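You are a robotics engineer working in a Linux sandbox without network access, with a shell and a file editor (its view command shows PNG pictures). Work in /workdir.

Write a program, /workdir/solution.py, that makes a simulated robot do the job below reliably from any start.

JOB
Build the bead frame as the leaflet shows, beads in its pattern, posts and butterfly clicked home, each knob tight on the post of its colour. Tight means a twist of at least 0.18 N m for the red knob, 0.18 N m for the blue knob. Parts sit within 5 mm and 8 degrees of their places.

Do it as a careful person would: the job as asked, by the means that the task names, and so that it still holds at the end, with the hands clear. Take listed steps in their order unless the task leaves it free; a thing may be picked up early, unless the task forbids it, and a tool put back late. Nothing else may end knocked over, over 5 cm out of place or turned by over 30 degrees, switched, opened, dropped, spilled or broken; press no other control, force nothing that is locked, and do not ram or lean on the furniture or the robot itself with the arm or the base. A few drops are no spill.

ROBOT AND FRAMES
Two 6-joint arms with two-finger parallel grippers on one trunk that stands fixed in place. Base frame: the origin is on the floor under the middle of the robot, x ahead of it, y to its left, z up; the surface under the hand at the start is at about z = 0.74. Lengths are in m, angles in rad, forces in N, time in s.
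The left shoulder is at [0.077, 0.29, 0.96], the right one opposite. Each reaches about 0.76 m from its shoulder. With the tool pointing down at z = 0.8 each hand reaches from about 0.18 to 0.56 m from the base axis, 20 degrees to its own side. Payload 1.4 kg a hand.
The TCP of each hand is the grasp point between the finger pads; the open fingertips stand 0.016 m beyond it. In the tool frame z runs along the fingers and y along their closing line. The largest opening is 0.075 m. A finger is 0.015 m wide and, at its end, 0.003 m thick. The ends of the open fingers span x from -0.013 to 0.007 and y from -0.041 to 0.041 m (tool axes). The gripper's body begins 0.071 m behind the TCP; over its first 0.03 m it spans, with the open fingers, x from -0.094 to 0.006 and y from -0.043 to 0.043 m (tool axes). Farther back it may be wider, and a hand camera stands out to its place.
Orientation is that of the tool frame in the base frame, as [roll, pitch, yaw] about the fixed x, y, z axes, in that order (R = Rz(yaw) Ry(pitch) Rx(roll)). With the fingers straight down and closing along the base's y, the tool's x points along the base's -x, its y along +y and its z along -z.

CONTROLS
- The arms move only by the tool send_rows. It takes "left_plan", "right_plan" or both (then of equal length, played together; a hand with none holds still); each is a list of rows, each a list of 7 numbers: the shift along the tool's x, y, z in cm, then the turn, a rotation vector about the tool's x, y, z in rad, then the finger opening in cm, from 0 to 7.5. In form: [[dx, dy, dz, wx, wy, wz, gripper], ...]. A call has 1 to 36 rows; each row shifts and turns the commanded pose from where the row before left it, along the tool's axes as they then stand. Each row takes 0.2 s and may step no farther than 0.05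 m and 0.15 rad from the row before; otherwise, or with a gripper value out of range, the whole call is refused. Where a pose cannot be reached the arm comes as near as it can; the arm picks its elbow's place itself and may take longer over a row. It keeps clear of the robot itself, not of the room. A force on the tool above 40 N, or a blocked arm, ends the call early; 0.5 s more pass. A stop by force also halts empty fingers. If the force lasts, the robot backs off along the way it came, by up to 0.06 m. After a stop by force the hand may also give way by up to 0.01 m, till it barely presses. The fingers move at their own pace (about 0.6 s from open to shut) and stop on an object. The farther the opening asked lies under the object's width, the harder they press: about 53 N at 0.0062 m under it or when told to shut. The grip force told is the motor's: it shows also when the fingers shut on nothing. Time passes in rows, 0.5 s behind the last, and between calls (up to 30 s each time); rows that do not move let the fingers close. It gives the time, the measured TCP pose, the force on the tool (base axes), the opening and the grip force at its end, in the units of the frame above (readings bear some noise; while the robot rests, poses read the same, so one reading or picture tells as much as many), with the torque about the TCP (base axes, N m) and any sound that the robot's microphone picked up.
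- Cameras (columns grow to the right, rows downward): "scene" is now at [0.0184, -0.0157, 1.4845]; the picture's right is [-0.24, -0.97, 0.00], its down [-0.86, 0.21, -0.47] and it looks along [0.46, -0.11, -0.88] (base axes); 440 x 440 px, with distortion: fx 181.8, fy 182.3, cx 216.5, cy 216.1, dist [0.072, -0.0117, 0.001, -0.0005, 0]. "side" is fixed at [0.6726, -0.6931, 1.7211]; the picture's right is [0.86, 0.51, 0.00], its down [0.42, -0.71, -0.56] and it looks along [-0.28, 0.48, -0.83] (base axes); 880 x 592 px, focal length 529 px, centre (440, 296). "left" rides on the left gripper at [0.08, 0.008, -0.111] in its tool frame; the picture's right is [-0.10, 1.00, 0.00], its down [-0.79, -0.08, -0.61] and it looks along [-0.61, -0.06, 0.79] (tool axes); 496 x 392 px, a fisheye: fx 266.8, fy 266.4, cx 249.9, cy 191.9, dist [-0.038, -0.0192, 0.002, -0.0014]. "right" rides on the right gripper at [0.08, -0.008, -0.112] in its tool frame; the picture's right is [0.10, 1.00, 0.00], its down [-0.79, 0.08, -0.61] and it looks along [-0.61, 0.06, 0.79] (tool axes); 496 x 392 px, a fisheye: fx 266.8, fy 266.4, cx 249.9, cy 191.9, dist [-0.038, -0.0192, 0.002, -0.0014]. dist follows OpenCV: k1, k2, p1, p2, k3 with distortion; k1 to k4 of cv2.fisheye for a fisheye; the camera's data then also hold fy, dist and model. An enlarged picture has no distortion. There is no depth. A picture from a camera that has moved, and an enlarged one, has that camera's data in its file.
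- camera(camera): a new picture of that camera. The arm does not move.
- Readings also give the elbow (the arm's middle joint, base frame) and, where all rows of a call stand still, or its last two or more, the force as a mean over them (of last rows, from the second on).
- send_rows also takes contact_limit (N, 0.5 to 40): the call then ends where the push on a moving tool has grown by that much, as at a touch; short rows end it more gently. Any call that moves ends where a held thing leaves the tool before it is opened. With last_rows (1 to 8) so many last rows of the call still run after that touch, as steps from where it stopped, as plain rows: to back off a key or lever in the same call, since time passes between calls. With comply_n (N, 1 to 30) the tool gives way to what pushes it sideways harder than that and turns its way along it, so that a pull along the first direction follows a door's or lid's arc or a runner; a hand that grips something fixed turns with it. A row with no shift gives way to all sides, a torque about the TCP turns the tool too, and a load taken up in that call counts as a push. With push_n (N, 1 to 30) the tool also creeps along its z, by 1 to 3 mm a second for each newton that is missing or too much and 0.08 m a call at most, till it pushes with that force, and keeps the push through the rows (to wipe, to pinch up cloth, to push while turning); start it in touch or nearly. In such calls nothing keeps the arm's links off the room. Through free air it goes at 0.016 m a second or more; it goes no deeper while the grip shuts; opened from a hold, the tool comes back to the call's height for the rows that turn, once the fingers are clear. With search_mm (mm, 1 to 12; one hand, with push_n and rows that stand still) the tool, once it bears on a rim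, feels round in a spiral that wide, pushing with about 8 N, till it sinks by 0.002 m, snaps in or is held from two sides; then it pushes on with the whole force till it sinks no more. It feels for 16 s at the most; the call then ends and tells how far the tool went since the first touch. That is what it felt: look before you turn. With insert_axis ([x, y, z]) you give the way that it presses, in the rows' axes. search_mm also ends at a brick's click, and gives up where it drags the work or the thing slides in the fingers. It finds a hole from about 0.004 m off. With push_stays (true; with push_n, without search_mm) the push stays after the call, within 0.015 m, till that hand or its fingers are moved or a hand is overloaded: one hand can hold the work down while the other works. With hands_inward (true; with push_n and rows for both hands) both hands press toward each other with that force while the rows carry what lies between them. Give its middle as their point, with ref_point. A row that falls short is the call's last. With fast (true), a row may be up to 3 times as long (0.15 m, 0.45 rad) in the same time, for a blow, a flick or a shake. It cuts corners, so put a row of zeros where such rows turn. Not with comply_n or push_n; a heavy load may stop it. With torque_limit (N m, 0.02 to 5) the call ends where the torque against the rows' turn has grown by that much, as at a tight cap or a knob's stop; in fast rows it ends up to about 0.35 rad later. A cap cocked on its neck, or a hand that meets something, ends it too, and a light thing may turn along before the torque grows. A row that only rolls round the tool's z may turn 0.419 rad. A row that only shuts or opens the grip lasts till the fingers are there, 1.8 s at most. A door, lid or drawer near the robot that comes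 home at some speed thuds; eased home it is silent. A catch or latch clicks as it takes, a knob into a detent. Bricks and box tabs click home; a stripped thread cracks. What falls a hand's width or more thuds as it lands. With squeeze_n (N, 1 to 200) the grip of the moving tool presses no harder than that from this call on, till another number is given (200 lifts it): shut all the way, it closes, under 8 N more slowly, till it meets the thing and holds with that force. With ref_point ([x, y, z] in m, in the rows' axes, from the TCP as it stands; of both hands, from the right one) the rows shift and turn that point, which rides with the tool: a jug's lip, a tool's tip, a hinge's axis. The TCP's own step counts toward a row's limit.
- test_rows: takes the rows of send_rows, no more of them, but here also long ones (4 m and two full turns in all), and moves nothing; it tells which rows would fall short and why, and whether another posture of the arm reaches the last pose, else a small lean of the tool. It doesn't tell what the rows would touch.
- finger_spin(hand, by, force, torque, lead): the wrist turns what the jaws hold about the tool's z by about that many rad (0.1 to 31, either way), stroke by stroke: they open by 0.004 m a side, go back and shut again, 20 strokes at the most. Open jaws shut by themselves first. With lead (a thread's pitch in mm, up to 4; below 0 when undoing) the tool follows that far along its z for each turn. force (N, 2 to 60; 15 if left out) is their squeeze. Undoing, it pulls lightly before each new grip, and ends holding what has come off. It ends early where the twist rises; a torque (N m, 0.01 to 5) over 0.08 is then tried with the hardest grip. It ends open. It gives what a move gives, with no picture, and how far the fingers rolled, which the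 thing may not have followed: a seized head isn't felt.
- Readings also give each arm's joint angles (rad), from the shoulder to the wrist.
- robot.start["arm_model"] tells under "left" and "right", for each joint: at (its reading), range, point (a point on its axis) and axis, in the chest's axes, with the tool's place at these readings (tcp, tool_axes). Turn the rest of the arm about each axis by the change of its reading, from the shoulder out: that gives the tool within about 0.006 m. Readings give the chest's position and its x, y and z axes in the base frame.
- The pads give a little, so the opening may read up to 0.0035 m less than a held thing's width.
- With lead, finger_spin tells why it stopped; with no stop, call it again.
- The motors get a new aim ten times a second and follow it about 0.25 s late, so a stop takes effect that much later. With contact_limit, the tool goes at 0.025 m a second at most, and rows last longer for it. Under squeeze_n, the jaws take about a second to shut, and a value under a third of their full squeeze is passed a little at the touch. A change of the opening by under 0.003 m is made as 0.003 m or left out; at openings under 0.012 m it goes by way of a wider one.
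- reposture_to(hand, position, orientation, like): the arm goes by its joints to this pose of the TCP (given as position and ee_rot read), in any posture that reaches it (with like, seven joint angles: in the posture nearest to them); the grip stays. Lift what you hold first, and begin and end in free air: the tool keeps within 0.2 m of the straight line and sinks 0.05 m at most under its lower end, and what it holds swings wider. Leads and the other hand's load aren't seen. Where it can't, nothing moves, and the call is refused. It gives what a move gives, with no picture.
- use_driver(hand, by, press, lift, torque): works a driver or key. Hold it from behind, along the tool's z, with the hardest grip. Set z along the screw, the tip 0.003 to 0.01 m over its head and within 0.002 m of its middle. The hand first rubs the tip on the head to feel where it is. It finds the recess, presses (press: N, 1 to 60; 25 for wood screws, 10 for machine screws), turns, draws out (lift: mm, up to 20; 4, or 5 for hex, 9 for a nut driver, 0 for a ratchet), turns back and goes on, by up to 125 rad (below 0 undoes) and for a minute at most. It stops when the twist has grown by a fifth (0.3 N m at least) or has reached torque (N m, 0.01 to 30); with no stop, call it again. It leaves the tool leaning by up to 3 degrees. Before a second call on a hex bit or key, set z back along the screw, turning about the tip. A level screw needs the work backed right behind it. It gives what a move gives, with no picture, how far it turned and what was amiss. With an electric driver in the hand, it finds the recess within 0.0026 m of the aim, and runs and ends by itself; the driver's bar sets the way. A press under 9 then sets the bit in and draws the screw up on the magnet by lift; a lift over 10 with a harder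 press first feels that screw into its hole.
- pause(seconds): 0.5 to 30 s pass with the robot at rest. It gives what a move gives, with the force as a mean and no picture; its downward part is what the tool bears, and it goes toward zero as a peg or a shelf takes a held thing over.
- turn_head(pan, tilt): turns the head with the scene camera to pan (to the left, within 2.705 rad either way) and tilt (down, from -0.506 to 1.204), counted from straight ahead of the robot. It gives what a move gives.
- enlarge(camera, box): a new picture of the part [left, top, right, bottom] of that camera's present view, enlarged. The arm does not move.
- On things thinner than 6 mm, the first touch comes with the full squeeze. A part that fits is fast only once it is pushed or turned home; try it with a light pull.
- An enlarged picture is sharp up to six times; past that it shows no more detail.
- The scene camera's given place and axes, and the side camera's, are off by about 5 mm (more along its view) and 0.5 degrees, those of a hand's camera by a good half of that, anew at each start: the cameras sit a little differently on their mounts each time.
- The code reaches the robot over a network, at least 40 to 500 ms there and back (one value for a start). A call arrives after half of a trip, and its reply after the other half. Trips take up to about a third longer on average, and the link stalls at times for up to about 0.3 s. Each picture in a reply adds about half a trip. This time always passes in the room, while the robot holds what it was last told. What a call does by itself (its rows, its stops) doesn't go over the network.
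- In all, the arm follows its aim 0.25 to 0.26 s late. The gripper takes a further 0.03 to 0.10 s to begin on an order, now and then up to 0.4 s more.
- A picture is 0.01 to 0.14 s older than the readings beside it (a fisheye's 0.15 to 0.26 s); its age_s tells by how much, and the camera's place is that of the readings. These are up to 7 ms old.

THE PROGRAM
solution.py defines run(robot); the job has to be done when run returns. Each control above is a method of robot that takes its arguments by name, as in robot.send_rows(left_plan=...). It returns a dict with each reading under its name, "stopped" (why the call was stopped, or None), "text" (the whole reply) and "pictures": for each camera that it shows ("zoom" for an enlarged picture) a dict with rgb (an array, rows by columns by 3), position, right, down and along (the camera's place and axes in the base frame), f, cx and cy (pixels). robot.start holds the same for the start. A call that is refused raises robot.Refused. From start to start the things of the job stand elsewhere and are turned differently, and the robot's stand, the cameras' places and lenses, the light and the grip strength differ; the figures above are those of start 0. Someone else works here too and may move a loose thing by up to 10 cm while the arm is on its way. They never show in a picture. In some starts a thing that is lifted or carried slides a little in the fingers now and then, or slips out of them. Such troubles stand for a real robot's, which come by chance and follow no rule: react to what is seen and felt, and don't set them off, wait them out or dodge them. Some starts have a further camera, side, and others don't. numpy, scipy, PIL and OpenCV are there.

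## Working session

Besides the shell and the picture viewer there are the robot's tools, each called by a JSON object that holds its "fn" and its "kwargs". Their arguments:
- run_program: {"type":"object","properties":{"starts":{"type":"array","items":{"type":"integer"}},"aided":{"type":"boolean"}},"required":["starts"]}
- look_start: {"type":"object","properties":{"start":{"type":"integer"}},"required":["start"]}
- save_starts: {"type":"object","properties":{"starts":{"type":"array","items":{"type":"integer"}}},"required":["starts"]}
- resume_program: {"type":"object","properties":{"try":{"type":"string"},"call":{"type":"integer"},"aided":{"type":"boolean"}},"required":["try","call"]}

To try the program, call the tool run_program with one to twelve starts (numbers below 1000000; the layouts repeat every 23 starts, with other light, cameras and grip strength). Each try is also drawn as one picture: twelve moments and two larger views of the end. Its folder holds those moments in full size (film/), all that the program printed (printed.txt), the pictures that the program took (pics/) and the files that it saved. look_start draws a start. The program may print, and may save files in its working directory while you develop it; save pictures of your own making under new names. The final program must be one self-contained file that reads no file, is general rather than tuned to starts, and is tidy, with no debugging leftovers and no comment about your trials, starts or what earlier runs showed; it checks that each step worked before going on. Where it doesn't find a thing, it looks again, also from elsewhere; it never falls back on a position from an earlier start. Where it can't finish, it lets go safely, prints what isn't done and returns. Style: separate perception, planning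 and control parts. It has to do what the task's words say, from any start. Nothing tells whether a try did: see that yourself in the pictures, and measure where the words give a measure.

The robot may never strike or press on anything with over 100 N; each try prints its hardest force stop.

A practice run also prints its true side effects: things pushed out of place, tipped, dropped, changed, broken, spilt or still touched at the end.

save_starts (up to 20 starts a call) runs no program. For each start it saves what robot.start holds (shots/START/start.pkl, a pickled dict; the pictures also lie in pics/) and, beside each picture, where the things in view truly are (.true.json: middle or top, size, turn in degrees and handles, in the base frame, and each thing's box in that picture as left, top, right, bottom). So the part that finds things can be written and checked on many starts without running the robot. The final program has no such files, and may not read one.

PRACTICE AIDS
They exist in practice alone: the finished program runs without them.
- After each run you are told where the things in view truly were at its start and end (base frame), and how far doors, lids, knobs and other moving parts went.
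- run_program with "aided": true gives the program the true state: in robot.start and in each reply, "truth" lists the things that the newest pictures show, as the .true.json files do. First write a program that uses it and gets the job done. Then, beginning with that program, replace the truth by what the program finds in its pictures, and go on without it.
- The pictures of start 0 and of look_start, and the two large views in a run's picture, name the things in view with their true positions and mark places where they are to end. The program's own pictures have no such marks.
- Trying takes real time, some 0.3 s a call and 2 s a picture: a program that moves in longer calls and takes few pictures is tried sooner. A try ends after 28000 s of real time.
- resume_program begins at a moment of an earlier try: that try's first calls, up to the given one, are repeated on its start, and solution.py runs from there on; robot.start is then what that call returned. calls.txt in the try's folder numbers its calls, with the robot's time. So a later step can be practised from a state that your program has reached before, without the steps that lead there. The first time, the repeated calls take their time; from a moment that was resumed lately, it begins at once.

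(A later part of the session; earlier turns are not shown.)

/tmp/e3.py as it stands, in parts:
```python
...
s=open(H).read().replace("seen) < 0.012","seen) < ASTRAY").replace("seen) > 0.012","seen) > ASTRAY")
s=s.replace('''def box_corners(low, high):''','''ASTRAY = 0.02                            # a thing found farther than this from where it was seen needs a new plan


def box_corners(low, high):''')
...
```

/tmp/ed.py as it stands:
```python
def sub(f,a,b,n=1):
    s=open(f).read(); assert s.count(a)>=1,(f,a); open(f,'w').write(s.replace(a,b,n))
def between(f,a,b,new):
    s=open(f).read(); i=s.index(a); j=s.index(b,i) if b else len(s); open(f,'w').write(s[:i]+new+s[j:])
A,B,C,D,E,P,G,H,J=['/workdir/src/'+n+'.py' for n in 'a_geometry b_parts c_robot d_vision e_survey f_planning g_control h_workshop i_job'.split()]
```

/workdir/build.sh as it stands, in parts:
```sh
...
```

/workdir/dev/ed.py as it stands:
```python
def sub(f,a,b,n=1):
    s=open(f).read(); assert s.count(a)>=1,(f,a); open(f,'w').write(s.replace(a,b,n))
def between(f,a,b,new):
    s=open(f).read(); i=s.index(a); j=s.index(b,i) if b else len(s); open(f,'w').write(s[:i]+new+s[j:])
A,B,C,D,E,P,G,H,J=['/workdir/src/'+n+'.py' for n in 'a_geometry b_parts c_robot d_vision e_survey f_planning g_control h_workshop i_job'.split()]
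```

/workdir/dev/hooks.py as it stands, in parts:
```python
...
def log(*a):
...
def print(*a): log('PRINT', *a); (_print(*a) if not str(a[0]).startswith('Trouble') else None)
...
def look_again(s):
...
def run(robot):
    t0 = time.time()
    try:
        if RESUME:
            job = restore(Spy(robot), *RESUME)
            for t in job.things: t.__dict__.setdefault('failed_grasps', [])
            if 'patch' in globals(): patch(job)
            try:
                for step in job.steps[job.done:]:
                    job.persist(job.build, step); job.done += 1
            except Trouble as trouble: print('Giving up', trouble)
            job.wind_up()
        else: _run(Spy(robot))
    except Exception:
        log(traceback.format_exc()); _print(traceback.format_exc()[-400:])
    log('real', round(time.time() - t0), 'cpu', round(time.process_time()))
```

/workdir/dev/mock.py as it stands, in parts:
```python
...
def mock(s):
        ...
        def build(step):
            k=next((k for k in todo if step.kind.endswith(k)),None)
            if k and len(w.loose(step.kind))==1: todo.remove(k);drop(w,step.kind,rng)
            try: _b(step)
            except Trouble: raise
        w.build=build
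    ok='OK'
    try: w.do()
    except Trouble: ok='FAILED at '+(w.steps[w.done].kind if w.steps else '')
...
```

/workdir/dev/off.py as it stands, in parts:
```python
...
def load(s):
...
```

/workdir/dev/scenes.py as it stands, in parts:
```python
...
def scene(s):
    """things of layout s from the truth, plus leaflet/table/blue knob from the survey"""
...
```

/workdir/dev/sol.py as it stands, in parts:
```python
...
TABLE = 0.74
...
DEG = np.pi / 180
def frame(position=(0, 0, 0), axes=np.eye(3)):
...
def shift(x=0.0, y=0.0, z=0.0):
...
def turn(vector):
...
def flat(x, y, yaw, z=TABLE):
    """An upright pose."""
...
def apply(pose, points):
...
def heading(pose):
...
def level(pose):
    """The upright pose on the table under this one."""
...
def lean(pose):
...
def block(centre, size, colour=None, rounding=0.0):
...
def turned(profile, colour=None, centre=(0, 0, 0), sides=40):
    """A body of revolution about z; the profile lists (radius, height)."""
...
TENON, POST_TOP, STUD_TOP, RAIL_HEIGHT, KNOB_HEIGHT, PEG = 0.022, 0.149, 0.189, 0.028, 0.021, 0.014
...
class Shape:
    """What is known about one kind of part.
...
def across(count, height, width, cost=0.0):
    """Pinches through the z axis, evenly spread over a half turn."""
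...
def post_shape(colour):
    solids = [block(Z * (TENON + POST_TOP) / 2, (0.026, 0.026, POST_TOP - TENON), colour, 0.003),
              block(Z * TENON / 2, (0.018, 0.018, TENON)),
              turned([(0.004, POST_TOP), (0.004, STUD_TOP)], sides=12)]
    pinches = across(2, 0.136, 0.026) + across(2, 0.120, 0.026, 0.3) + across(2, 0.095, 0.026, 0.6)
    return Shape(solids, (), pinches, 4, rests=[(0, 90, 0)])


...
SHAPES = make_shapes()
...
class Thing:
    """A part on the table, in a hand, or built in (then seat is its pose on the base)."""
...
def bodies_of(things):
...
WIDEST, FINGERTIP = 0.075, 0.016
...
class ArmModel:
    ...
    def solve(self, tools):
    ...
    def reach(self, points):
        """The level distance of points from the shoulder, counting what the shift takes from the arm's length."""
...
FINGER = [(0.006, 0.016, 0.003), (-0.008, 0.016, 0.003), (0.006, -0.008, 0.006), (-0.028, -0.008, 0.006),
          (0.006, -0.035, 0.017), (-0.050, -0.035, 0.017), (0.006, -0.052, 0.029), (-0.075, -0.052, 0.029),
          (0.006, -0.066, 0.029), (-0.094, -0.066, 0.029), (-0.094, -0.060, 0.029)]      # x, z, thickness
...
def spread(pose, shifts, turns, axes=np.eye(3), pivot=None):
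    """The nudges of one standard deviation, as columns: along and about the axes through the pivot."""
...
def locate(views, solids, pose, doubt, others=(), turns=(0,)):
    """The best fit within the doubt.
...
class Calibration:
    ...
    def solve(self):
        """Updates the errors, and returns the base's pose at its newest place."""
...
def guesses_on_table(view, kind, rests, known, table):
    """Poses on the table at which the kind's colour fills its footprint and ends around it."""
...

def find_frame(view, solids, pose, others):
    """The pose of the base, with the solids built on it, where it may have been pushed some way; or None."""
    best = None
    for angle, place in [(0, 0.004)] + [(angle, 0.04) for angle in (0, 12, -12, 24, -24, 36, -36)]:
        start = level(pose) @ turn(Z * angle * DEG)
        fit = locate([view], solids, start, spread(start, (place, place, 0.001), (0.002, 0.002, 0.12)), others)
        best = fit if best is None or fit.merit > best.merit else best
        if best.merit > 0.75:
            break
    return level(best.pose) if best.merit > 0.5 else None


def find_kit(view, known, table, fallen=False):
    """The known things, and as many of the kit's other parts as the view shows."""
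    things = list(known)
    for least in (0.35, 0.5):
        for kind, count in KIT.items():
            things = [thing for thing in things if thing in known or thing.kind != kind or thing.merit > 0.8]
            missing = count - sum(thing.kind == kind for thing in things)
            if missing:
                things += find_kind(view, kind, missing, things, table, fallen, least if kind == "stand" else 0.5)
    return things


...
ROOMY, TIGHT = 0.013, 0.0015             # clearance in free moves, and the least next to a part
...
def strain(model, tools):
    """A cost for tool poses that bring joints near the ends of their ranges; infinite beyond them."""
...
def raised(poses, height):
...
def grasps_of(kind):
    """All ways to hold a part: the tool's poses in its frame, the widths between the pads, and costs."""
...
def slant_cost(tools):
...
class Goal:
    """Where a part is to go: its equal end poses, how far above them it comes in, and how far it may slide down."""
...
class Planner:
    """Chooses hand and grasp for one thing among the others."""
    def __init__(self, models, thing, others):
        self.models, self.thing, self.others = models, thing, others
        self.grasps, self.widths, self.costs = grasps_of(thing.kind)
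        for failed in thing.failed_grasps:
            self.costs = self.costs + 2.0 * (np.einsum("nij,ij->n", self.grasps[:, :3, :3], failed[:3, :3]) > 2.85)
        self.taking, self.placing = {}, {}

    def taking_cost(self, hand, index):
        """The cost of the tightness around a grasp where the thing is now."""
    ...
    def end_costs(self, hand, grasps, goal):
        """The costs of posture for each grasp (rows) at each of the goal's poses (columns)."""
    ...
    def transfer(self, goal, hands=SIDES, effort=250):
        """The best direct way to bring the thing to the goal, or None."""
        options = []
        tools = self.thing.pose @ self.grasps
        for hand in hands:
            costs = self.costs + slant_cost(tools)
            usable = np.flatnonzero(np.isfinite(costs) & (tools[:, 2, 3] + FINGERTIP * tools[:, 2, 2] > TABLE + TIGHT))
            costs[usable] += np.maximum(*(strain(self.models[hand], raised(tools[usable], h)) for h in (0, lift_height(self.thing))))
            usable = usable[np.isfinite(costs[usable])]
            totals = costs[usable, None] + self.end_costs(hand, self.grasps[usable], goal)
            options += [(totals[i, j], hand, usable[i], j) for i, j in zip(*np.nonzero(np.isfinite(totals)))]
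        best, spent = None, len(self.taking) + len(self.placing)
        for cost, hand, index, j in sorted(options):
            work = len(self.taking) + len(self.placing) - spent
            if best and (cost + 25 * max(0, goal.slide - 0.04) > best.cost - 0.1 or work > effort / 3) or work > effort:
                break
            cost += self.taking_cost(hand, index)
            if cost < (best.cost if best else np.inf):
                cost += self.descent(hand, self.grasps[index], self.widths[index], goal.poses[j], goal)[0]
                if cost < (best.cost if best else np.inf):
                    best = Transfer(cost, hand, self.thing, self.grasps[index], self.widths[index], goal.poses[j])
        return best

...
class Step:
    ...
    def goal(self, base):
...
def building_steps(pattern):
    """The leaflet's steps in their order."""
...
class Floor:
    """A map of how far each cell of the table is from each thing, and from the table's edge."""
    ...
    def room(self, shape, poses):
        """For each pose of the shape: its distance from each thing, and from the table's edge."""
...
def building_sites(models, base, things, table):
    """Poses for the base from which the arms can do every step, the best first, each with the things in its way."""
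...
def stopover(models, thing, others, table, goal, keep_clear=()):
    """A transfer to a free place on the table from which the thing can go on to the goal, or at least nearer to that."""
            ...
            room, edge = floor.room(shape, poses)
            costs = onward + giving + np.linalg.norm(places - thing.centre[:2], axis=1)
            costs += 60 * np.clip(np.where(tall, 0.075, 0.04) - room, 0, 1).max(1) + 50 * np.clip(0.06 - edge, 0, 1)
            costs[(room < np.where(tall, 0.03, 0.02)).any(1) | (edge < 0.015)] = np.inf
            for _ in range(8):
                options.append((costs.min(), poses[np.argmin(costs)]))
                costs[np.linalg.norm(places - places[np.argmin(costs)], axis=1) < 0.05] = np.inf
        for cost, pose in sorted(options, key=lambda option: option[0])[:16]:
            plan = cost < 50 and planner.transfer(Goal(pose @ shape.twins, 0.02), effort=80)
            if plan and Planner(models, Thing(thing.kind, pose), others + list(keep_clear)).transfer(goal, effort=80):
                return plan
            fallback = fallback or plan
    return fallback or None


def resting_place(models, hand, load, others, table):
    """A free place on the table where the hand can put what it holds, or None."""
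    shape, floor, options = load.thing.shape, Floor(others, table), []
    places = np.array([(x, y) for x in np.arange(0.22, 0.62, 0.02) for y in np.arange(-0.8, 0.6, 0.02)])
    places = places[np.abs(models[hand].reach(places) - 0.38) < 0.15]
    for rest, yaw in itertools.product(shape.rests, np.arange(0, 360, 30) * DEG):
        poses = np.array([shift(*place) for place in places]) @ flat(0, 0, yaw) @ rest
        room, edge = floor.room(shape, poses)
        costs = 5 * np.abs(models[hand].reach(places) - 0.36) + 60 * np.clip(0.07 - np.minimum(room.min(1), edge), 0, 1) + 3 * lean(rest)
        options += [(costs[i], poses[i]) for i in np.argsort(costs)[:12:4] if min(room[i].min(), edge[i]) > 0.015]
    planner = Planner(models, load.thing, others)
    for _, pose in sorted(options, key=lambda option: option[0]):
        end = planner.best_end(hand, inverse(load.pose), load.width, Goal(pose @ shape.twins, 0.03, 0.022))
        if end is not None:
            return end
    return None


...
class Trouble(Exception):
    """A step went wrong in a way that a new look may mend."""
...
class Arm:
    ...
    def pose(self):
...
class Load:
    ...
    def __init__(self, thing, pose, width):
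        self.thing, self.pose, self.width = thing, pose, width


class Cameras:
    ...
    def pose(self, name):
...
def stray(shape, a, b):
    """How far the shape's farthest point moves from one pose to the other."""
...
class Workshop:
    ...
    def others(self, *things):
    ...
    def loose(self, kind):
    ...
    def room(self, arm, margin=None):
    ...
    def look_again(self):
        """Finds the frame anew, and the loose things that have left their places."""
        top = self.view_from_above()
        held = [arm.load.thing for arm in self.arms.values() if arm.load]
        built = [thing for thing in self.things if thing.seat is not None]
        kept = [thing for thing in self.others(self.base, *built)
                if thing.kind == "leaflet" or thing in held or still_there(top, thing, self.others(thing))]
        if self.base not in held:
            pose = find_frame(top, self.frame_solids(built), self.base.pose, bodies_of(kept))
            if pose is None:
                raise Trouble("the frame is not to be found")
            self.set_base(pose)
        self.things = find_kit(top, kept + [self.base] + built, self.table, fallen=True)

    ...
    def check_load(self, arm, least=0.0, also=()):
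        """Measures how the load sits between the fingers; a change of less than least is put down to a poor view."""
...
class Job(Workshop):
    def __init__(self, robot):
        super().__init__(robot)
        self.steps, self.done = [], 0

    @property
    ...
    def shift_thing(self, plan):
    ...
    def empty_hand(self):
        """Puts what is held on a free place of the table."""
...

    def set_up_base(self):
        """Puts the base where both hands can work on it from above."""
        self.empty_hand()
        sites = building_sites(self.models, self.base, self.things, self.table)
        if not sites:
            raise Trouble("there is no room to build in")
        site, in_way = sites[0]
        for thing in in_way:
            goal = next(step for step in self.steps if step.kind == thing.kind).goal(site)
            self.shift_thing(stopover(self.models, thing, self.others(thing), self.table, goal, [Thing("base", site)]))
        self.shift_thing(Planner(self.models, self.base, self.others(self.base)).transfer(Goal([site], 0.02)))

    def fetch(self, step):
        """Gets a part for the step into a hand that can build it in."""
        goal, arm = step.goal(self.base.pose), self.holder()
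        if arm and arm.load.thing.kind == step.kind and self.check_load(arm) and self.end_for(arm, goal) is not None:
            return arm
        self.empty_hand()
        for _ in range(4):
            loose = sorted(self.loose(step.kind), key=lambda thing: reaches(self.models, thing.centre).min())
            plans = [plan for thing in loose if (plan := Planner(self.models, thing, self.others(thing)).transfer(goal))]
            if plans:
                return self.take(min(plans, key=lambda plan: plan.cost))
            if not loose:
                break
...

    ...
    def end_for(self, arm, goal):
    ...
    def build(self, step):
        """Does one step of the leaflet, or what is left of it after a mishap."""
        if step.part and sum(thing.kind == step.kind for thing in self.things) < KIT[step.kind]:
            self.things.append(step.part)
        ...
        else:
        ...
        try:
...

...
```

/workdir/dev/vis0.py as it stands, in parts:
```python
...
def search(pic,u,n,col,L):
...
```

```bash
cd /workdir/dev && cat > /tmp/e4.py <<'EOF'
from ed import *
between(B,'def post_shape(colour):','    pinches = across(2, 0.136','''def post_shape(colour):
    """Its glossy top mirrors the room, so it counts as having no colour."""
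    solids = [block(Z * (TENON + POST_TOP - 0.010) / 2, (0.026, 0.026, POST_TOP - 0.010 - TENON), colour, 0.003),
              block(Z * (POST_TOP - 0.007), (0.026, 0.026, 0.014)),
              block(Z * TENON / 2, (0.018, 0.018, TENON)),
              turned([(0.004, POST_TOP), (0.004, STUD_TOP)], sides=12)]
''')
EOF
PYTHONPATH=.:$PYTHONPATH python3 /tmp/e4.py; cd .. && ./build.sh -n; cd dev; (python3 t4.py 1 2 3 4 5 6 7 8 9 10 11 12 23 36 37 38 39 40 41 42 43 44 45 > /tmp/t4.txt 2>&1 &); cat > t13.py <<'EOF'
from scenes import *
things,table=scene(8)
START=pickle.load(open('/workdir/shots/0/start.pkl','rb'))
class R: start=START
w=Job(R);w.things=things;w.table=table;w.base=w.loose('base')[0]
t=w.loose('butterfly')[0];print(t.centre,heading(t.pose)/DEG,w.models['right'].reach(t.centre))
oth=[x for x in things if x.kind in('stand','leaflet','base')]
pl=Planner(w.models,t,oth);T=t.pose@pl.grasps;m=w.models['right']
c=slant_cost(T)+np.maximum(strain(m,T),strain(m,raised(T,.03)))
ok=[i for i in np.flatnonzero(np.isfinite(c))]
steps=building_steps([['ball','cube','drum']]*3)
for i in ok:
    tc=pl.taking_cost('right',i)
    if tc<np.inf:
        feas=[]
        for x,y in ((.31,-.34),(.33,-.3),(.36,-.3),(.40,-.3),(.33,-.2),(.33,-.4),(.33,-.1),(.33,0)):
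            feas.append(round(pl.end_costs('right',pl.grasps[i][None],steps[-1].goal(flat(x,y,np.pi/2))).min(),1))
        print(i,pl.widths[i],pl.costs[i],round(np.degrees(np.arccos(-T[i,2,2]))),round(c[i],1),round(tc,1),m.solve(T[i]).round(2),feas)
EOF
python3 t13.py | sed 's/np.float64//g'
```

```text
[ 0.4651 -0.788   0.788 ] -83.0 0.6341738684350887
61 0.015 0.0 55 0.9 0.5 [-0.77  1.11  1.1   0.09  2.11  0.44] [(inf), (inf), (inf), (inf), (1.1), (1.1), (0.9), (0.9)]
62 0.015 0.0 50 0.8 0 [-0.78  1.16  0.95  0.28  2.06  0.47] [(inf), (inf), (inf), (inf), (0.9), (0.9), (0.8), (0.8)]
63 0.015 0.0 45 0.6 0 [-0.79  1.23  0.75  0.49  2.02  0.5 ] [(inf), (inf), (inf), (inf), (0.7), (0.7), (0.6), (0.6)]
133 0.015 0.4 55 0.9 0.0 [-0.76  1.09  1.13  0.09  2.12  0.44] [(inf), (inf), (inf), (inf), (1.4), (1.4), (0.9), (0.9)]
134 0.015 0.4 50 0.8 0 [-0.78  1.13  0.98  0.28  2.07  0.47] [(inf), (inf), (inf), (inf), (1.0), (1.0), (0.8), (0.8)]
135 0.015 0.4 45 0.6 0 [-0.79  1.21  0.79  0.48  2.02  0.5 ] [(inf), (inf), (inf), (inf), (0.8), (0.8), (0.6), (0.6)]
205 0.015 1.5 55 0.9 0 [-0.76  1.08  1.15  0.09  2.12  0.44] [(inf), (inf), (inf), (inf), (1.6), (1.6), (0.9), (0.9)]
206 0.015 1.5 50 0.8 0 [-0.77  1.12  1.    0.27  2.07  0.48] [(inf), (inf), (inf), (inf), (1.2), (1.2), (0.8), (0.8)]
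207 0.015 1.5 45 0.6 0 [-0.79  1.19  0.81  0.47  2.02  0.5 ] [(inf), (inf), (inf), (inf), (0.9), (0.9), (0.6), (0.6)]
277 0.015 3.0 55 0.9 0 [-0.76  1.06  1.16  0.08  2.12  0.44] [(inf), (inf), (inf), (inf), (1.8), (1.8), (0.9), (0.9)]
278 0.015 3.0 50 0.8 0 [-0.77  1.1   1.02  0.27  2.07  0.48] [(inf), (inf), (inf), (inf), (1.3), (1.3), (0.8), (0.8)]
279 0.015 3.0 45 0.6 0 [-0.79  1.17  0.84  0.47  2.02  0.5 ] [(inf), (inf), (inf), (inf), (1.0), (1.0), (0.6), (0.6)]
280 0.015 3.0 40 2.3 0 [-0.8   1.3   0.54  0.72  1.97  0.53] [(inf), (inf), (inf), (inf), (0.8), (0.8), (0.5), (0.5)]
922 0.064 1.0 70 1.5 0.0 [-1.09  1.31  0.76  0.3   0.5  -0.74] [(inf), (inf), (inf), (inf), (inf), (inf), (3.0), (1.5)]
923 0.064 1.0 65 1.8 0.0 [-1.07  1.36  0.59  0.52  0.57 -0.82] [(inf), (inf), (inf), (inf), (inf), (inf), (1.8), (1.3)]
994 0.064 1.4 70 1.5 0.0 [-1.1   1.3   0.78  0.3   0.49 -0.75] [(inf), (inf), (inf), (inf), (inf), (inf), (2.9), (1.5)]
995 0.064 1.4 65 1.7 0.0 [-1.08  1.35  0.61  0.52  0.56 -0.83] [(inf), (inf), (inf), (inf), (inf), (inf), (1.8), (1.3)]
1066 0.064 2.5 70 1.5 0.0 [-1.1   1.29  0.79  0.31  0.49 -0.76] [(inf), (inf), (inf), (inf), (inf), (inf), (2.9), (1.5)]
1067 0.064 2.5 65 1.6 0.0 [-1.09  1.34  0.63  0.53  0.56 -0.84] [(inf), (inf), (inf), (inf), (inf), (inf), (1.8), (1.3)]
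1138 0.064 4.0 70 1.5 0.0 [-1.11  1.28  0.8   0.32  0.48 -0.77] [(inf), (inf), (inf), (inf), (inf), (inf), (2.9), (1.5)]
1139 0.064 4.0 65 1.5 0.0 [-1.09  1.33  0.64  0.53  0.56 -0.85] [(inf), (inf), (inf), (inf), (inf), (inf), (1.8), (1.3)]
```

```bash
cd /workdir/dev && cat > /tmp/e5.py <<'EOF'
from ed import *
sub(B,"return Shape(solids, (), pinches, 4, rests=[(0, 90, 0)])","return Shape(solids, (), pinches, 4, rests=[(0, 0, 0), (0, 90, 0)])")
sub(P,'''        self.grasps, self.widths, self.costs = grasps_of(thing.kind)
''','''        grasps, self.widths, costs = grasps_of(thing.kind)
        tips = apply(thing.pose @ grasps, np.array([(x, 0, z) for x, z, _ in FINGER[:2]]))
        rises = np.maximum(0, TABLE + 0.002 - tips[..., 2].min(1))               # that keep the fingertips off the table
        self.grasps, self.costs = grasps.copy(), costs + np.where(rises < 0.007, 500 * rises, np.inf)
        self.grasps[:, :3, 3] += np.outer(rises, thing.pose[2, :3])
''')
sub(P,"usable = np.flatnonzero(np.isfinite(costs) & (tools[:, 2, 3] + FINGERTIP * tools[:, 2, 2] > TABLE + TIGHT))","usable = np.flatnonzero(np.isfinite(costs))")
sub(P,"plan = cost < 50 and planner.transfer(Goal(pose @ shape.twins, 0.02), effort=80)","plan = cost < 50 and planner.transfer(Goal(pose @ shape.twins, 0.02, 0.008 * (lean(rest) > 1)), effort=80)")
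sub(P,'''    """A free place on the table where the hand can put what it holds, or None."""
    shape, floor, options = load.thing.shape, Floor(others, table), []
''','''    """A free place on the table where the hand can put what it holds, at worst just as it is held; or None."""
    shape, floor, options = load.thing.shape, Floor(others, table), []
    as_held = frame(axes=load.thing.pose[:3, :3]) @ frame(-shape.centre)
    as_held = raised(as_held, -apply(as_held, shape.corners)[:, 2].min())
''')
sub(P,"itertools.product(shape.rests, np.arange(0, 360, 30) * DEG):\n        poses = np.array([shift(*place)","itertools.product(shape.rests + [as_held], np.arange(0, 360, 30) * DEG):\n        poses = np.array([shift(*place)")
sub(P,"60 * np.clip(0.07 - np.minimum(room.min(1), edge), 0, 1) + 3 * lean(rest)","60 * np.clip(0.07 - np.minimum(room.min(1), edge), 0, 1)\n        costs += 20 if rest is as_held else 3 * lean(rest)")
between(E,'def find_frame(','def find_kit(','''def find_frame(view, solids, pose, others, table):
    """The pose of the base with the solids built on it, sought first where it was and then farther off; or None."""
    def guesses():
        yield level(pose), 0.004
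        for angle in (0, 12, -12, 24, -24, 36, -36):
            yield level(pose) @ turn(Z * angle * DEG), 0.04
        for guess in guesses_on_table(view, "base", SHAPES["base"].rests, others, table):
            yield guess, 0.02

    best = None
    for start, place in guesses():
        fit = locate([view], solids, start, spread(start, (place, place, 0.001), (0.002, 0.002, 0.12)), bodies_of(others))
        best = fit if best is None or fit.merit > best.merit else best
        if best.merit > 0.75:
            break
    return level(best.pose) if best.merit > 0.5 else None


''')
sub(H,"self.base.pose, bodies_of(kept))","self.base.pose, kept, self.table)")
sub(G,"        self.thing, self.pose, self.width = thing, pose, width\n","        self.thing, self.pose, self.width, self.failures = thing, pose, width, 0\n")
sub(J,'''        if arm and arm.load.thing.kind == step.kind and self.check_load(arm) and self.end_for(arm, goal) is not None:
            return arm
''','''        if arm and arm.load.thing.kind == step.kind and arm.load.failures < 3 and self.check_load(arm):
            if self.end_for(arm, goal) is not None:
                return arm
''')
sub(J,'''        except Trouble:
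            if arm.width > arm.load.width - 0.008:
''','''        except Trouble:
            arm.load.failures += 1
            if arm.width > arm.load.width - 0.008:
''')
sub(J,'''        site, in_way = sites[0]
''','''        site, in_way = next((option for option in sites[:300] if self.can_finish_at(option[0])), sites[0])
''')
sub(J,'''    def set_up_base(self):''','''    def can_finish_at(self, site):
        """Whether the last part, which is hard to change the hold on, goes straight to its place, even if the frame turns."""
        step = self.steps[-1]
        return all(Planner(self.models, thing, []).transfer(step.goal(site @ turn(Z * angle)), effort=10)
                   for thing in self.loose(step.kind) for angle in (-0.1, 0.1))

    def set_up_base(self):''')
EOF
PYTHONPATH=.:$PYTHONPATH python3 /tmp/e5.py; cd .. && ./build.sh -n; cd dev; cat /tmp/t4.txt | cut -c1-230; python3 mock.py -e 1 -j .015 8
```

```text
8 OK [10, 17] site(0.33,-0.33,105) moves 4 ['(blind rod check_load)', '(blind base sight)'] 63s
```

```bash
cd /workdir/dev && cat > /tmp/e6.py <<'EOF'
from ed import *
between(J,'    def set_up_base(self):','    def fetch(self','''    def set_up_base(self):
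        """Clears a place where both hands can work from above, and puts the base there."""
        self.empty_hand()
        for _ in range(4):
            sites = building_sites(self.models, self.base, self.things, self.table)
            if not sites:
                break
            self.site, in_way = next((option for option in sites[:300] if self.can_finish_at(option[0])), sites[0])
            if not in_way:
                return self.shift_thing(Planner(self.models, self.base, self.others(self.base)).transfer(Goal([self.site], 0.02)))
            for thing in in_way:
                goal = next(step for step in self.steps if step.kind == thing.kind).goal(self.site)
                self.shift_thing(stopover(self.models, thing, self.others(thing), self.table, goal, [Thing("base", self.site)]))
            self.look_again()
        raise Trouble("there is no room to build in")

''')
sub(J,"        self.steps, self.done = [], 0\n","        self.steps, self.done, self.site = [], 0, None\n")
sub(J,'''        if step.part and sum(''','''        if step is self.steps[0] and not step.part and stray(self.base.shape, self.base.pose, self.site) > 0.03:
            self.set_up_base()
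        if step.part and sum(''')
sub('/workdir/dev/hooks.py',"            for t in job.things: t.__dict__.setdefault('failed_grasps', [])\n","            job.__dict__.setdefault('site', job.base.pose)\n")
EOF
PYTHONPATH=.:$PYTHONPATH python3 /tmp/e6.py; cd .. && ./build.sh -n; cd dev; python3 mock.py -e 3 -j .015 -d rod,ball,cube,drum,post,rail,knob,butterfly 0 3 7 12 | cut -c1-900; cat /tmp/t4.txt | cut -c1-230
```

```text
0 FAILED at rod [11, 7] site(0.28,-0.01,-90) moves 3 ['DROP rod [ 0.4  -0.07]', '!no rod is within reach. x6'] 116s
3 FAILED at rail [-16, 14] site(0.33,0.04,90) moves 7 ['DROP rod [0.62 0.27]', 'DRAG rod r0.594 s30 d0.08', 'DRAG rod r0.514 s30 d0.08', 'DROP cube [0.44 0.32]', 'DROP drum [0.32 0.37]', 'DROP ball [0.43 0.46]', 'DROP red post [ 0.49 -0.17]', '(blind red post check_load)', '(blind base sight)', 'DROP rail [ 0.36 -0.37]', '!no rail is within reach. x6'] 101s
7 FAILED at rod [-6, -16] site(0.29,0.02,-90) moves 7 ['(blind rod find_again) x3', '!the rod is not where it was seen. x3', 'DROP rod [ 0.36 -0.  ]', '!no rod is within reach. x6'] 96s
12 FAILED at rod [0, 17] site(0.33,0.01,90) moves 4 ['DROP rod [0.53 0.04]', 'DRAG rod r0.545 s34 d0.04', '!no rod is within reach. x6'] 62s
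/workdir/dev/sol.py:1144: RuntimeWarning: Mean of empty slice.
  pose = placed(least_squares(lambda x: mismatch(x - 1), np.ones(4), diff_step=5e-4, max_nfev=15, x_scale=0.01).x - 1)
numpy/_core/_methods.py:136: RuntimeWarning: invalid value encountered in divide
  ret = um.true_divide(
1 [ 0.25 -0.71  0.49] [ 0.69 -0.04] -1 0.62 None  base:89 rail:95 stand:71,62 red p:105 blue :105 butte:52 rod:100,95,76 cube:98,90,88 drum:100,85? ball:105,98,98 red k:92 blue :98 20
2 [ 0.28 -0.91  0.3 ] [ 0.63 -0.26] 1 0.55 bcd dbc cdb  base:90 rail:103 stand:94,99 red p:103 blue :99 butte:77 rod:105,102,64 cube:102,95,92 drum:90,90,82 ball:105,105? red k:90 blue :80 14
3 [ 0.25 -0.61  0.6 ] [ 0.65 -0.07] -2 0.63 bcd dbc cdb  base:83 rail:99 stand:80,81 red p:105 blue :105 butte:66 rod:103,103,92 cube:105,105,98 drum:102,95,90 ball:105,105,100 red k:77 blue :83 10
4 [ 0.24 -0.68  0.54] [ 0.66 -0.16] 8 0.65 bcd dbc cdb  base:89 rail:103 stand:85,87 red p:105 blue :105 butte:75 rod:102,102,100 cube:95,90,85 drum:102,100? ball:105,105,102 red k:82 blue :92 12
5 [ 0.24 -0.76  0.45] [ 0.68 -0.15] -4 0.62 bcd dbc cdb  base:89 rail:102 stand:90,88 red p:103 blue :89 butte:73 rod:102,102,99 cube:95,95,55 drum:96,88,84 ball:105,100,98 red k:88 blue :82 16
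6 [ 0.24 -0.68  0.55] [ 0.64 -0.02] -4 0.62 bcd dbc cdb  base:89 rail:96 stand:74,66 red p:96 blue :103 butte:55 rod:100,98,95 cube:102,102,100 drum:90,88,87 ball:105,105,98 red k:93 blue :90 15
7 [ 0.19 -0.71  0.5 ] [ 0.62 -0.08] 9 0.61 bcd dbc cdb  base:95 rail:101 stand:97,82 red p:100 blue :103 butte:58 rod:97,92,80 cube:100,98,95 drum:100,98,95 ball:105,105,105 red k:91 blue :87 15
8 [ 0.2  -0.95  0.26] [ 0.57 -0.34] 0 0.53 bcd dbc cdb  base:86 rail:? stand:83,55 red p:105 blue :105 butte:? rod:105,98,80 cube:100,95,85 drum:105,95,80 ball:105,105,102 red k:86 blue :98 18
9 [ 0.25 -0.76  0.45] [ 0.64 -0.2 ] 4 0.66 bcd dbc cdb  base:94 rail:101 stand:81,97 red p:105 blue :105 butte:78 rod:102,102,100 cube:98,95,90 drum:98,98,85 ball:105,105,105 red k:93 blue :81 12
10 [ 0.2  -0.77  0.44] [ 0.64 -0.2 ] -2 0.61 bcd dbc cdb  base:96 rail:97 stand:90,76 red p:90 blue :103 butte:79 rod:100,99,94 cube:98,95,95 drum:98,95,92 ball:105,105,105 red k:? blue :94 15
11 [ 0.25 -0.7   0.5 ] [0.68 0.01] -7 0.62 bcd dbc cdb  base:96 rail:78 stand:88,87 red p:105 blue :105 butte:74 rod:100,96,85 cube:102,92,88 drum:95,92,57 ball:105,105,102 red k:85 blue :90 18
12 [ 0.25 -0.83  0.39] [ 0.65 -0.28] 3 0.57 bcd dbc cdb  base:95 rail:103 stand:90,61 red p:103 blue :103 butte:67 rod:105,102,98 cube:102,95,95 drum:102,98,85 ball:98,98,95 red k:92 blue :81 16
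23 [ 0.19 -0.77  0.45] [ 0.64 -0.15] -6 0.58 bcd dbc cdb  base:98 rail:96 stand:87,90 red p:105 blue :105 butte:81 rod:102,99,87 cube:105,102,98 drum:102,98,95 ball:105,105,105 red k:98 blue :94 16
36 [ 0.25 -0.71  0.5 ] [ 0.69 -0.15] 1 0.61 bcd dbc cdb  base:93 rail:101 stand:86,64 red p:105 blue :105 butte:72 rod:98,90,86 cube:105,105,102 drum:98,92,80 ball:105,102,100 red k:78 blue :98 21
37 [ 0.25 -0.71  0.49] [ 0.69 -0.04] -8 0.61 bcd dbc cdb  base:96 rail:103 stand:87,84 red p:105 blue :105 butte:82 rod:105,100,91 cube:100,92,82 drum:98,95,92 ball:105,105,105 red k:90 blue :93 18
38 [ 0.24 -0.65  0.57] [ 0.67 -0.14] 11 0.61 bcd dbc cdb  base:89 rail:101 stand:74,63 red p:105 blue :105 butte:79 rod:99,86,81 cube:102,98,95 drum:102,98,95 ball:105,102,102 red k:92 blue :92 17
39 [ 0.24 -0.73  0.5 ] [ 0.65 -0.2 ] 0 0.6 bcd dbc cdb  base:97 rail:100 stand:84,87 red p:105 blue :95 butte:86 rod:103,103,91 cube:105,105,102 drum:98,95,88 ball:105,105,102 red k:90 blue :98 17
40 [ 0.24 -0.75  0.44] [ 0.66 -0.13] 5 0.6 bcd dbc cdb  base:97 rail:75 stand:85,72 red p:101 blue :103 butte:51 rod:100,98,86 cube:105,105,100 drum:98,90,85 ball:105,105,105 red k:93 blue :56 19
41 [ 0.19 -0.62  0.58] [0.61 0.01] -5 0.57 bcd dbc cdb  base:93 rail:101 stand:88,83 red p:103 blue :105 butte:72 rod:100,85,85 cube:105,100,95 drum:98,92,90 ball:105,105,91 red k:92 blue :93 15
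42 [ 0.24 -0.65  0.55] [ 0.68 -0.1 ] -3 0.62 bcd dbc cdb  base:99 rail:102 stand:96,75 red p:105 blue :105 butte:69 rod:100,92,89 cube:105,102,98 drum:100,100,90 ball:105,105,105 red k:86 blue :92 16
43 [ 0.23 -0.6   0.59] [ 0.64 -0.01] 3 0.62 bcd dbc cdb  base:88 rail:103 stand:92,76 red p:105 blue :105 butte:70 rod:105,102,91 cube:105,105,100 drum:90,90,88 ball:105,105,105 red k:93 blue :93 18
44 [ 0.25 -0.75  0.46] [ 0.69 -0.14] -5 0.63 bcd dbc cdb  base:87 rail:105 stand:83,73 red p:103 blue :105 butte:73 rod:102,94,74 cube:105,105,52 drum:100,98,95 ball:105,105,103 red k:84 blue :98 16
45 [ 0.24 -0.77  0.44] [ 0.67 -0.2 ] -3 0.61 bcd dbc cdb  base:90 rail:104 stand:78,77 red p:105 blue :105 butte:73 rod:105,102,90 cube:95,95,88 drum:92,90,72 ball:105,105,105 red k:88 blue :98 15
('base', 'wood') [23. 25. 27. 29. 31.] [0.12 0.13 0.15 0.2  0.27]
('base', 'red') [-5. -1.  1.  3.  6.] [0.14 0.16 0.22 0.32 0.38]
('base', 'blue') [224. 224. 226. 229. 238.] [0.08 0.1  0.15 0.21 0.23]
('rail', 'wood') [25. 27. 30. 32. 33.] [0.15 0.15 0.17 0.2  0.23]
('red post', 'red') [1. 2. 4. 5. 7.] [0.3  0.41 0.49 0.54 0.57]
('blue post', 'blue') [216. 217. 221. 230. 238.] [0.14 0.2  0.27 0.31 0.32]
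('rod', 'wood') [26. 28. 31. 33. 34.] [0.17 0.21 0.24 0.27 0.3 ]
('cube', 'yellow') [32. 36. 40. 42. 45.] [0.16 0.2  0.29 0.41 0.46]
('drum', 'green') [121. 126. 130. 134. 138.] [0.09 0.11 0.19 0.31 0.43]
('ball', 'red') [-0.  1.  2.  4.  7.] [0.2  0.27 0.41 0.5  0.64]
('stand', 'wood') [22. 26. 30. 32. 34.] [0.06 0.08 0.1  0.14 0.21]
('butterfly', 'purple') [-33.  -1. 269. 297. 313.] [0.08 0.1  0.15 0.21 0.29]
```

```bash
cd /workdir && cat > dev/slides.py <<'EOF'
import sys,re,glob,numpy as np
for f in sorted(sum([glob.glob(f'/workdir/runs/{a}*/log.txt') for a in sys.argv[1:]],[])):
    L=open(f).read().split('\n');out=[];n=0
    for i,l in enumerate(L):
        if re.search(r'\] (hover|put_down) ',l):
            n+=1
            for m in L[i+1:i+4]:
                g=re.search(r'\[(\d+).*fit ([a-z ]+) \d \((.*) \| (.*)\) sup (\S+)',m)
                if g and float(g[5])>.8:
                    d=np.array(g[3].split(),float);a=np.array(g[4].split(),float)
                    if np.linalg.norm(d)>4.5 or np.linalg.norm(a[:2])>3: out.append(f'{g[1]}:{g[2]} {d.round().astype(int)} {a.round().astype(int)}')
                    break
    print(f.split('/')[-2],n,out,sum('slipped' in l or 'left the tool' in l for l in L))
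EOF
python3 dev/slides.py 02 03 | grep -v ' [012] \[\] 0' | cut -c1-400
```

```text
029_start0 3 [] 0
030_start0 4 [] 1
031_start0 23 [] 2
031_start2 24 [] 0
031_start3 9 [] 0
031_start4 8 [] 0
035_start48 19 ['132:rod [-1  5 -1] [1 0 0]', '498:cube [ 0 -2 -8] [0 0 0]'] 0
035_start49 12 ['261:rod [-6  3 -3] [1 2 0]'] 0
035_start59 20 [] 0
035_start66 27 ['889:blue post [-5  0 -1] [-1  1  0]'] 0
036_start24 23 ['732:blue post [ 1 -2  4] [0 0 0]'] 0
036_start32 17 [] 1
036_start34 16 [] 0
037_start32 10 [] 0
```

```bash
cd /workdir/dev && cat > t14.py <<'EOF'
from scenes import *
START=pickle.load(open('/workdir/shots/0/start.pkl','rb'))
class R: start=START
w=Job(R);base=Thing('base',flat(.33,0,-np.pi/2));steps=building_steps([['ball','cube','drum']]*3)
table=np.array([[.24,-.7],[.93,.5]])
for kind in sys.argv[1:]:
  step=next(s for s in steps if s.kind==kind)
  for rest in SHAPES[kind].rests:
    if lean(rest)<.1: continue
    for x,y in ((.45,-.3),(.3,-.35),(.5,0)):
        out=[]
        for yaw in range(0,360,45):
            t=Thing(kind,flat(x,y,yaw*DEG)@rest);pl=Planner(w.models,t,[base]);p=pl.transfer(step.goal(base.pose))
            if p: out.append(f"{p.hand[0]}{np.degrees(np.arccos(-(t.pose@p.grasp)[2,2])):.0f}>{np.degrees(np.arccos(-(p.end@p.grasp)[2,2])):.0f}")
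            else:
                p=stopover(w.models,t,[base],table,step.goal(base.pose));out.append(f'via({p.end[0,3]:.2f},{p.end[1,3]:.2f},{lean(p.end)/DEG:.0f})' if p else 'NONE')
        print(kind,round(lean(rest)/DEG),x,y,*out,flush=True)
EOF
timeout 500 python3 t14.py rod butterfly "red post" cube "red knob"
```

```text
rod 90 0.45 -0.3 NONE r50>40 r25>65 r25>65 r25>65 r25>65 NONE r50>40
rod 90 0.3 -0.35 NONE NONE NONE NONE NONE NONE NONE NONE
rod 90 0.5 0 NONE NONE NONE NONE l25>65 NONE NONE NONE
butterfly 90 0.45 -0.3 r20>70 r20>70 NONE r20>70 r20>70 NONE NONE NONE
butterfly 90 0.3 -0.35 r20>70 r20>70 r20>70 r20>70 r35>55 NONE NONE NONE
butterfly 90 0.5 0 r30>60 NONE NONE NONE l30>60 r20>70 NONE l20>70
red post 90 0.45 -0.3 r20>70 r20>70 r20>70 r35>55 r35>55 r40>50 r20>70 r20>70
red post 90 0.3 -0.35 r20>70 r20>70 r30>60 l50>40 via(0.35,-0.40,90) via(0.35,-0.40,90) r20>70 r20>70
red post 90 0.5 0 via(0.31,0.26,90) via(0.31,0.26,90) l25>65 l25>65 l25>65 l25>65 r35>55 via(0.31,0.26,90)
cube 90 0.45 -0.3 r20>70 r20>70 r40>50 r25>65 via(0.40,-0.30,0) r25>65 r40>50 r20>70
cube 90 0.3 -0.35 r35>55 r40>50 r40>50 r40>50 r35>55 r40>50 r40>50 r40>50
cube 90 0.5 0 via(0.38,0.26,90) l30>60 r35>55 r30>60 via(0.42,0.26,90) l30>60 l35>55 r30>60
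red knob 180 0.45 -0.3 via(0.42,-0.05,90) via(0.42,-0.05,90) via(0.42,-0.05,90) via(0.42,-0.05,90) via(0.42,-0.05,90) via(0.42,-0.05,90) via(0.42,-0.05,90) via(0.42,-0.05,90)
red knob 180 0.3 -0.35 via(0.42,-0.05,90) via(0.42,-0.05,90) via(0.42,-0.05,90) via(0.42,-0.05,90) via(0.42,-0.05,90) via(0.42,-0.05,90) via(0.42,-0.05,90) via(0.42,-0.05,90)
red knob 180 0.5 0 via(0.39,0.25,90) via(0.39,0.25,90) via(0.39,0.25,90) via(0.39,0.25,90) via(0.39,0.25,90) via(0.39,0.25,90) via(0.39,0.25,90) via(0.39,0.25,90)
red knob 90 0.45 -0.3 via(0.39,-0.04,90) via(0.39,-0.04,90) via(0.42,-0.04,0) via(0.46,0.06,0) via(0.41,-0.04,90) via(0.42,0.02,0) via(0.42,-0.04,0) via(0.39,-0.04,90)
red knob 90 0.3 -0.35 via(0.42,-0.04,0) via(0.42,-0.04,0) via(0.42,-0.04,0) via(0.42,0.02,0) via(0.41,-0.04,90) via(0.46,0.06,0) via(0.42,-0.04,0) via(0.42,-0.04,0)
red knob 90 0.5 0 via(0.39,0.26,90) via(0.39,0.26,90) via(0.38,0.42,0) via(0.38,0.42,0) via(0.39,0.25,90) via(0.38,0.42,0) via(0.44,0.22,0) via(0.39,0.26,90)
```

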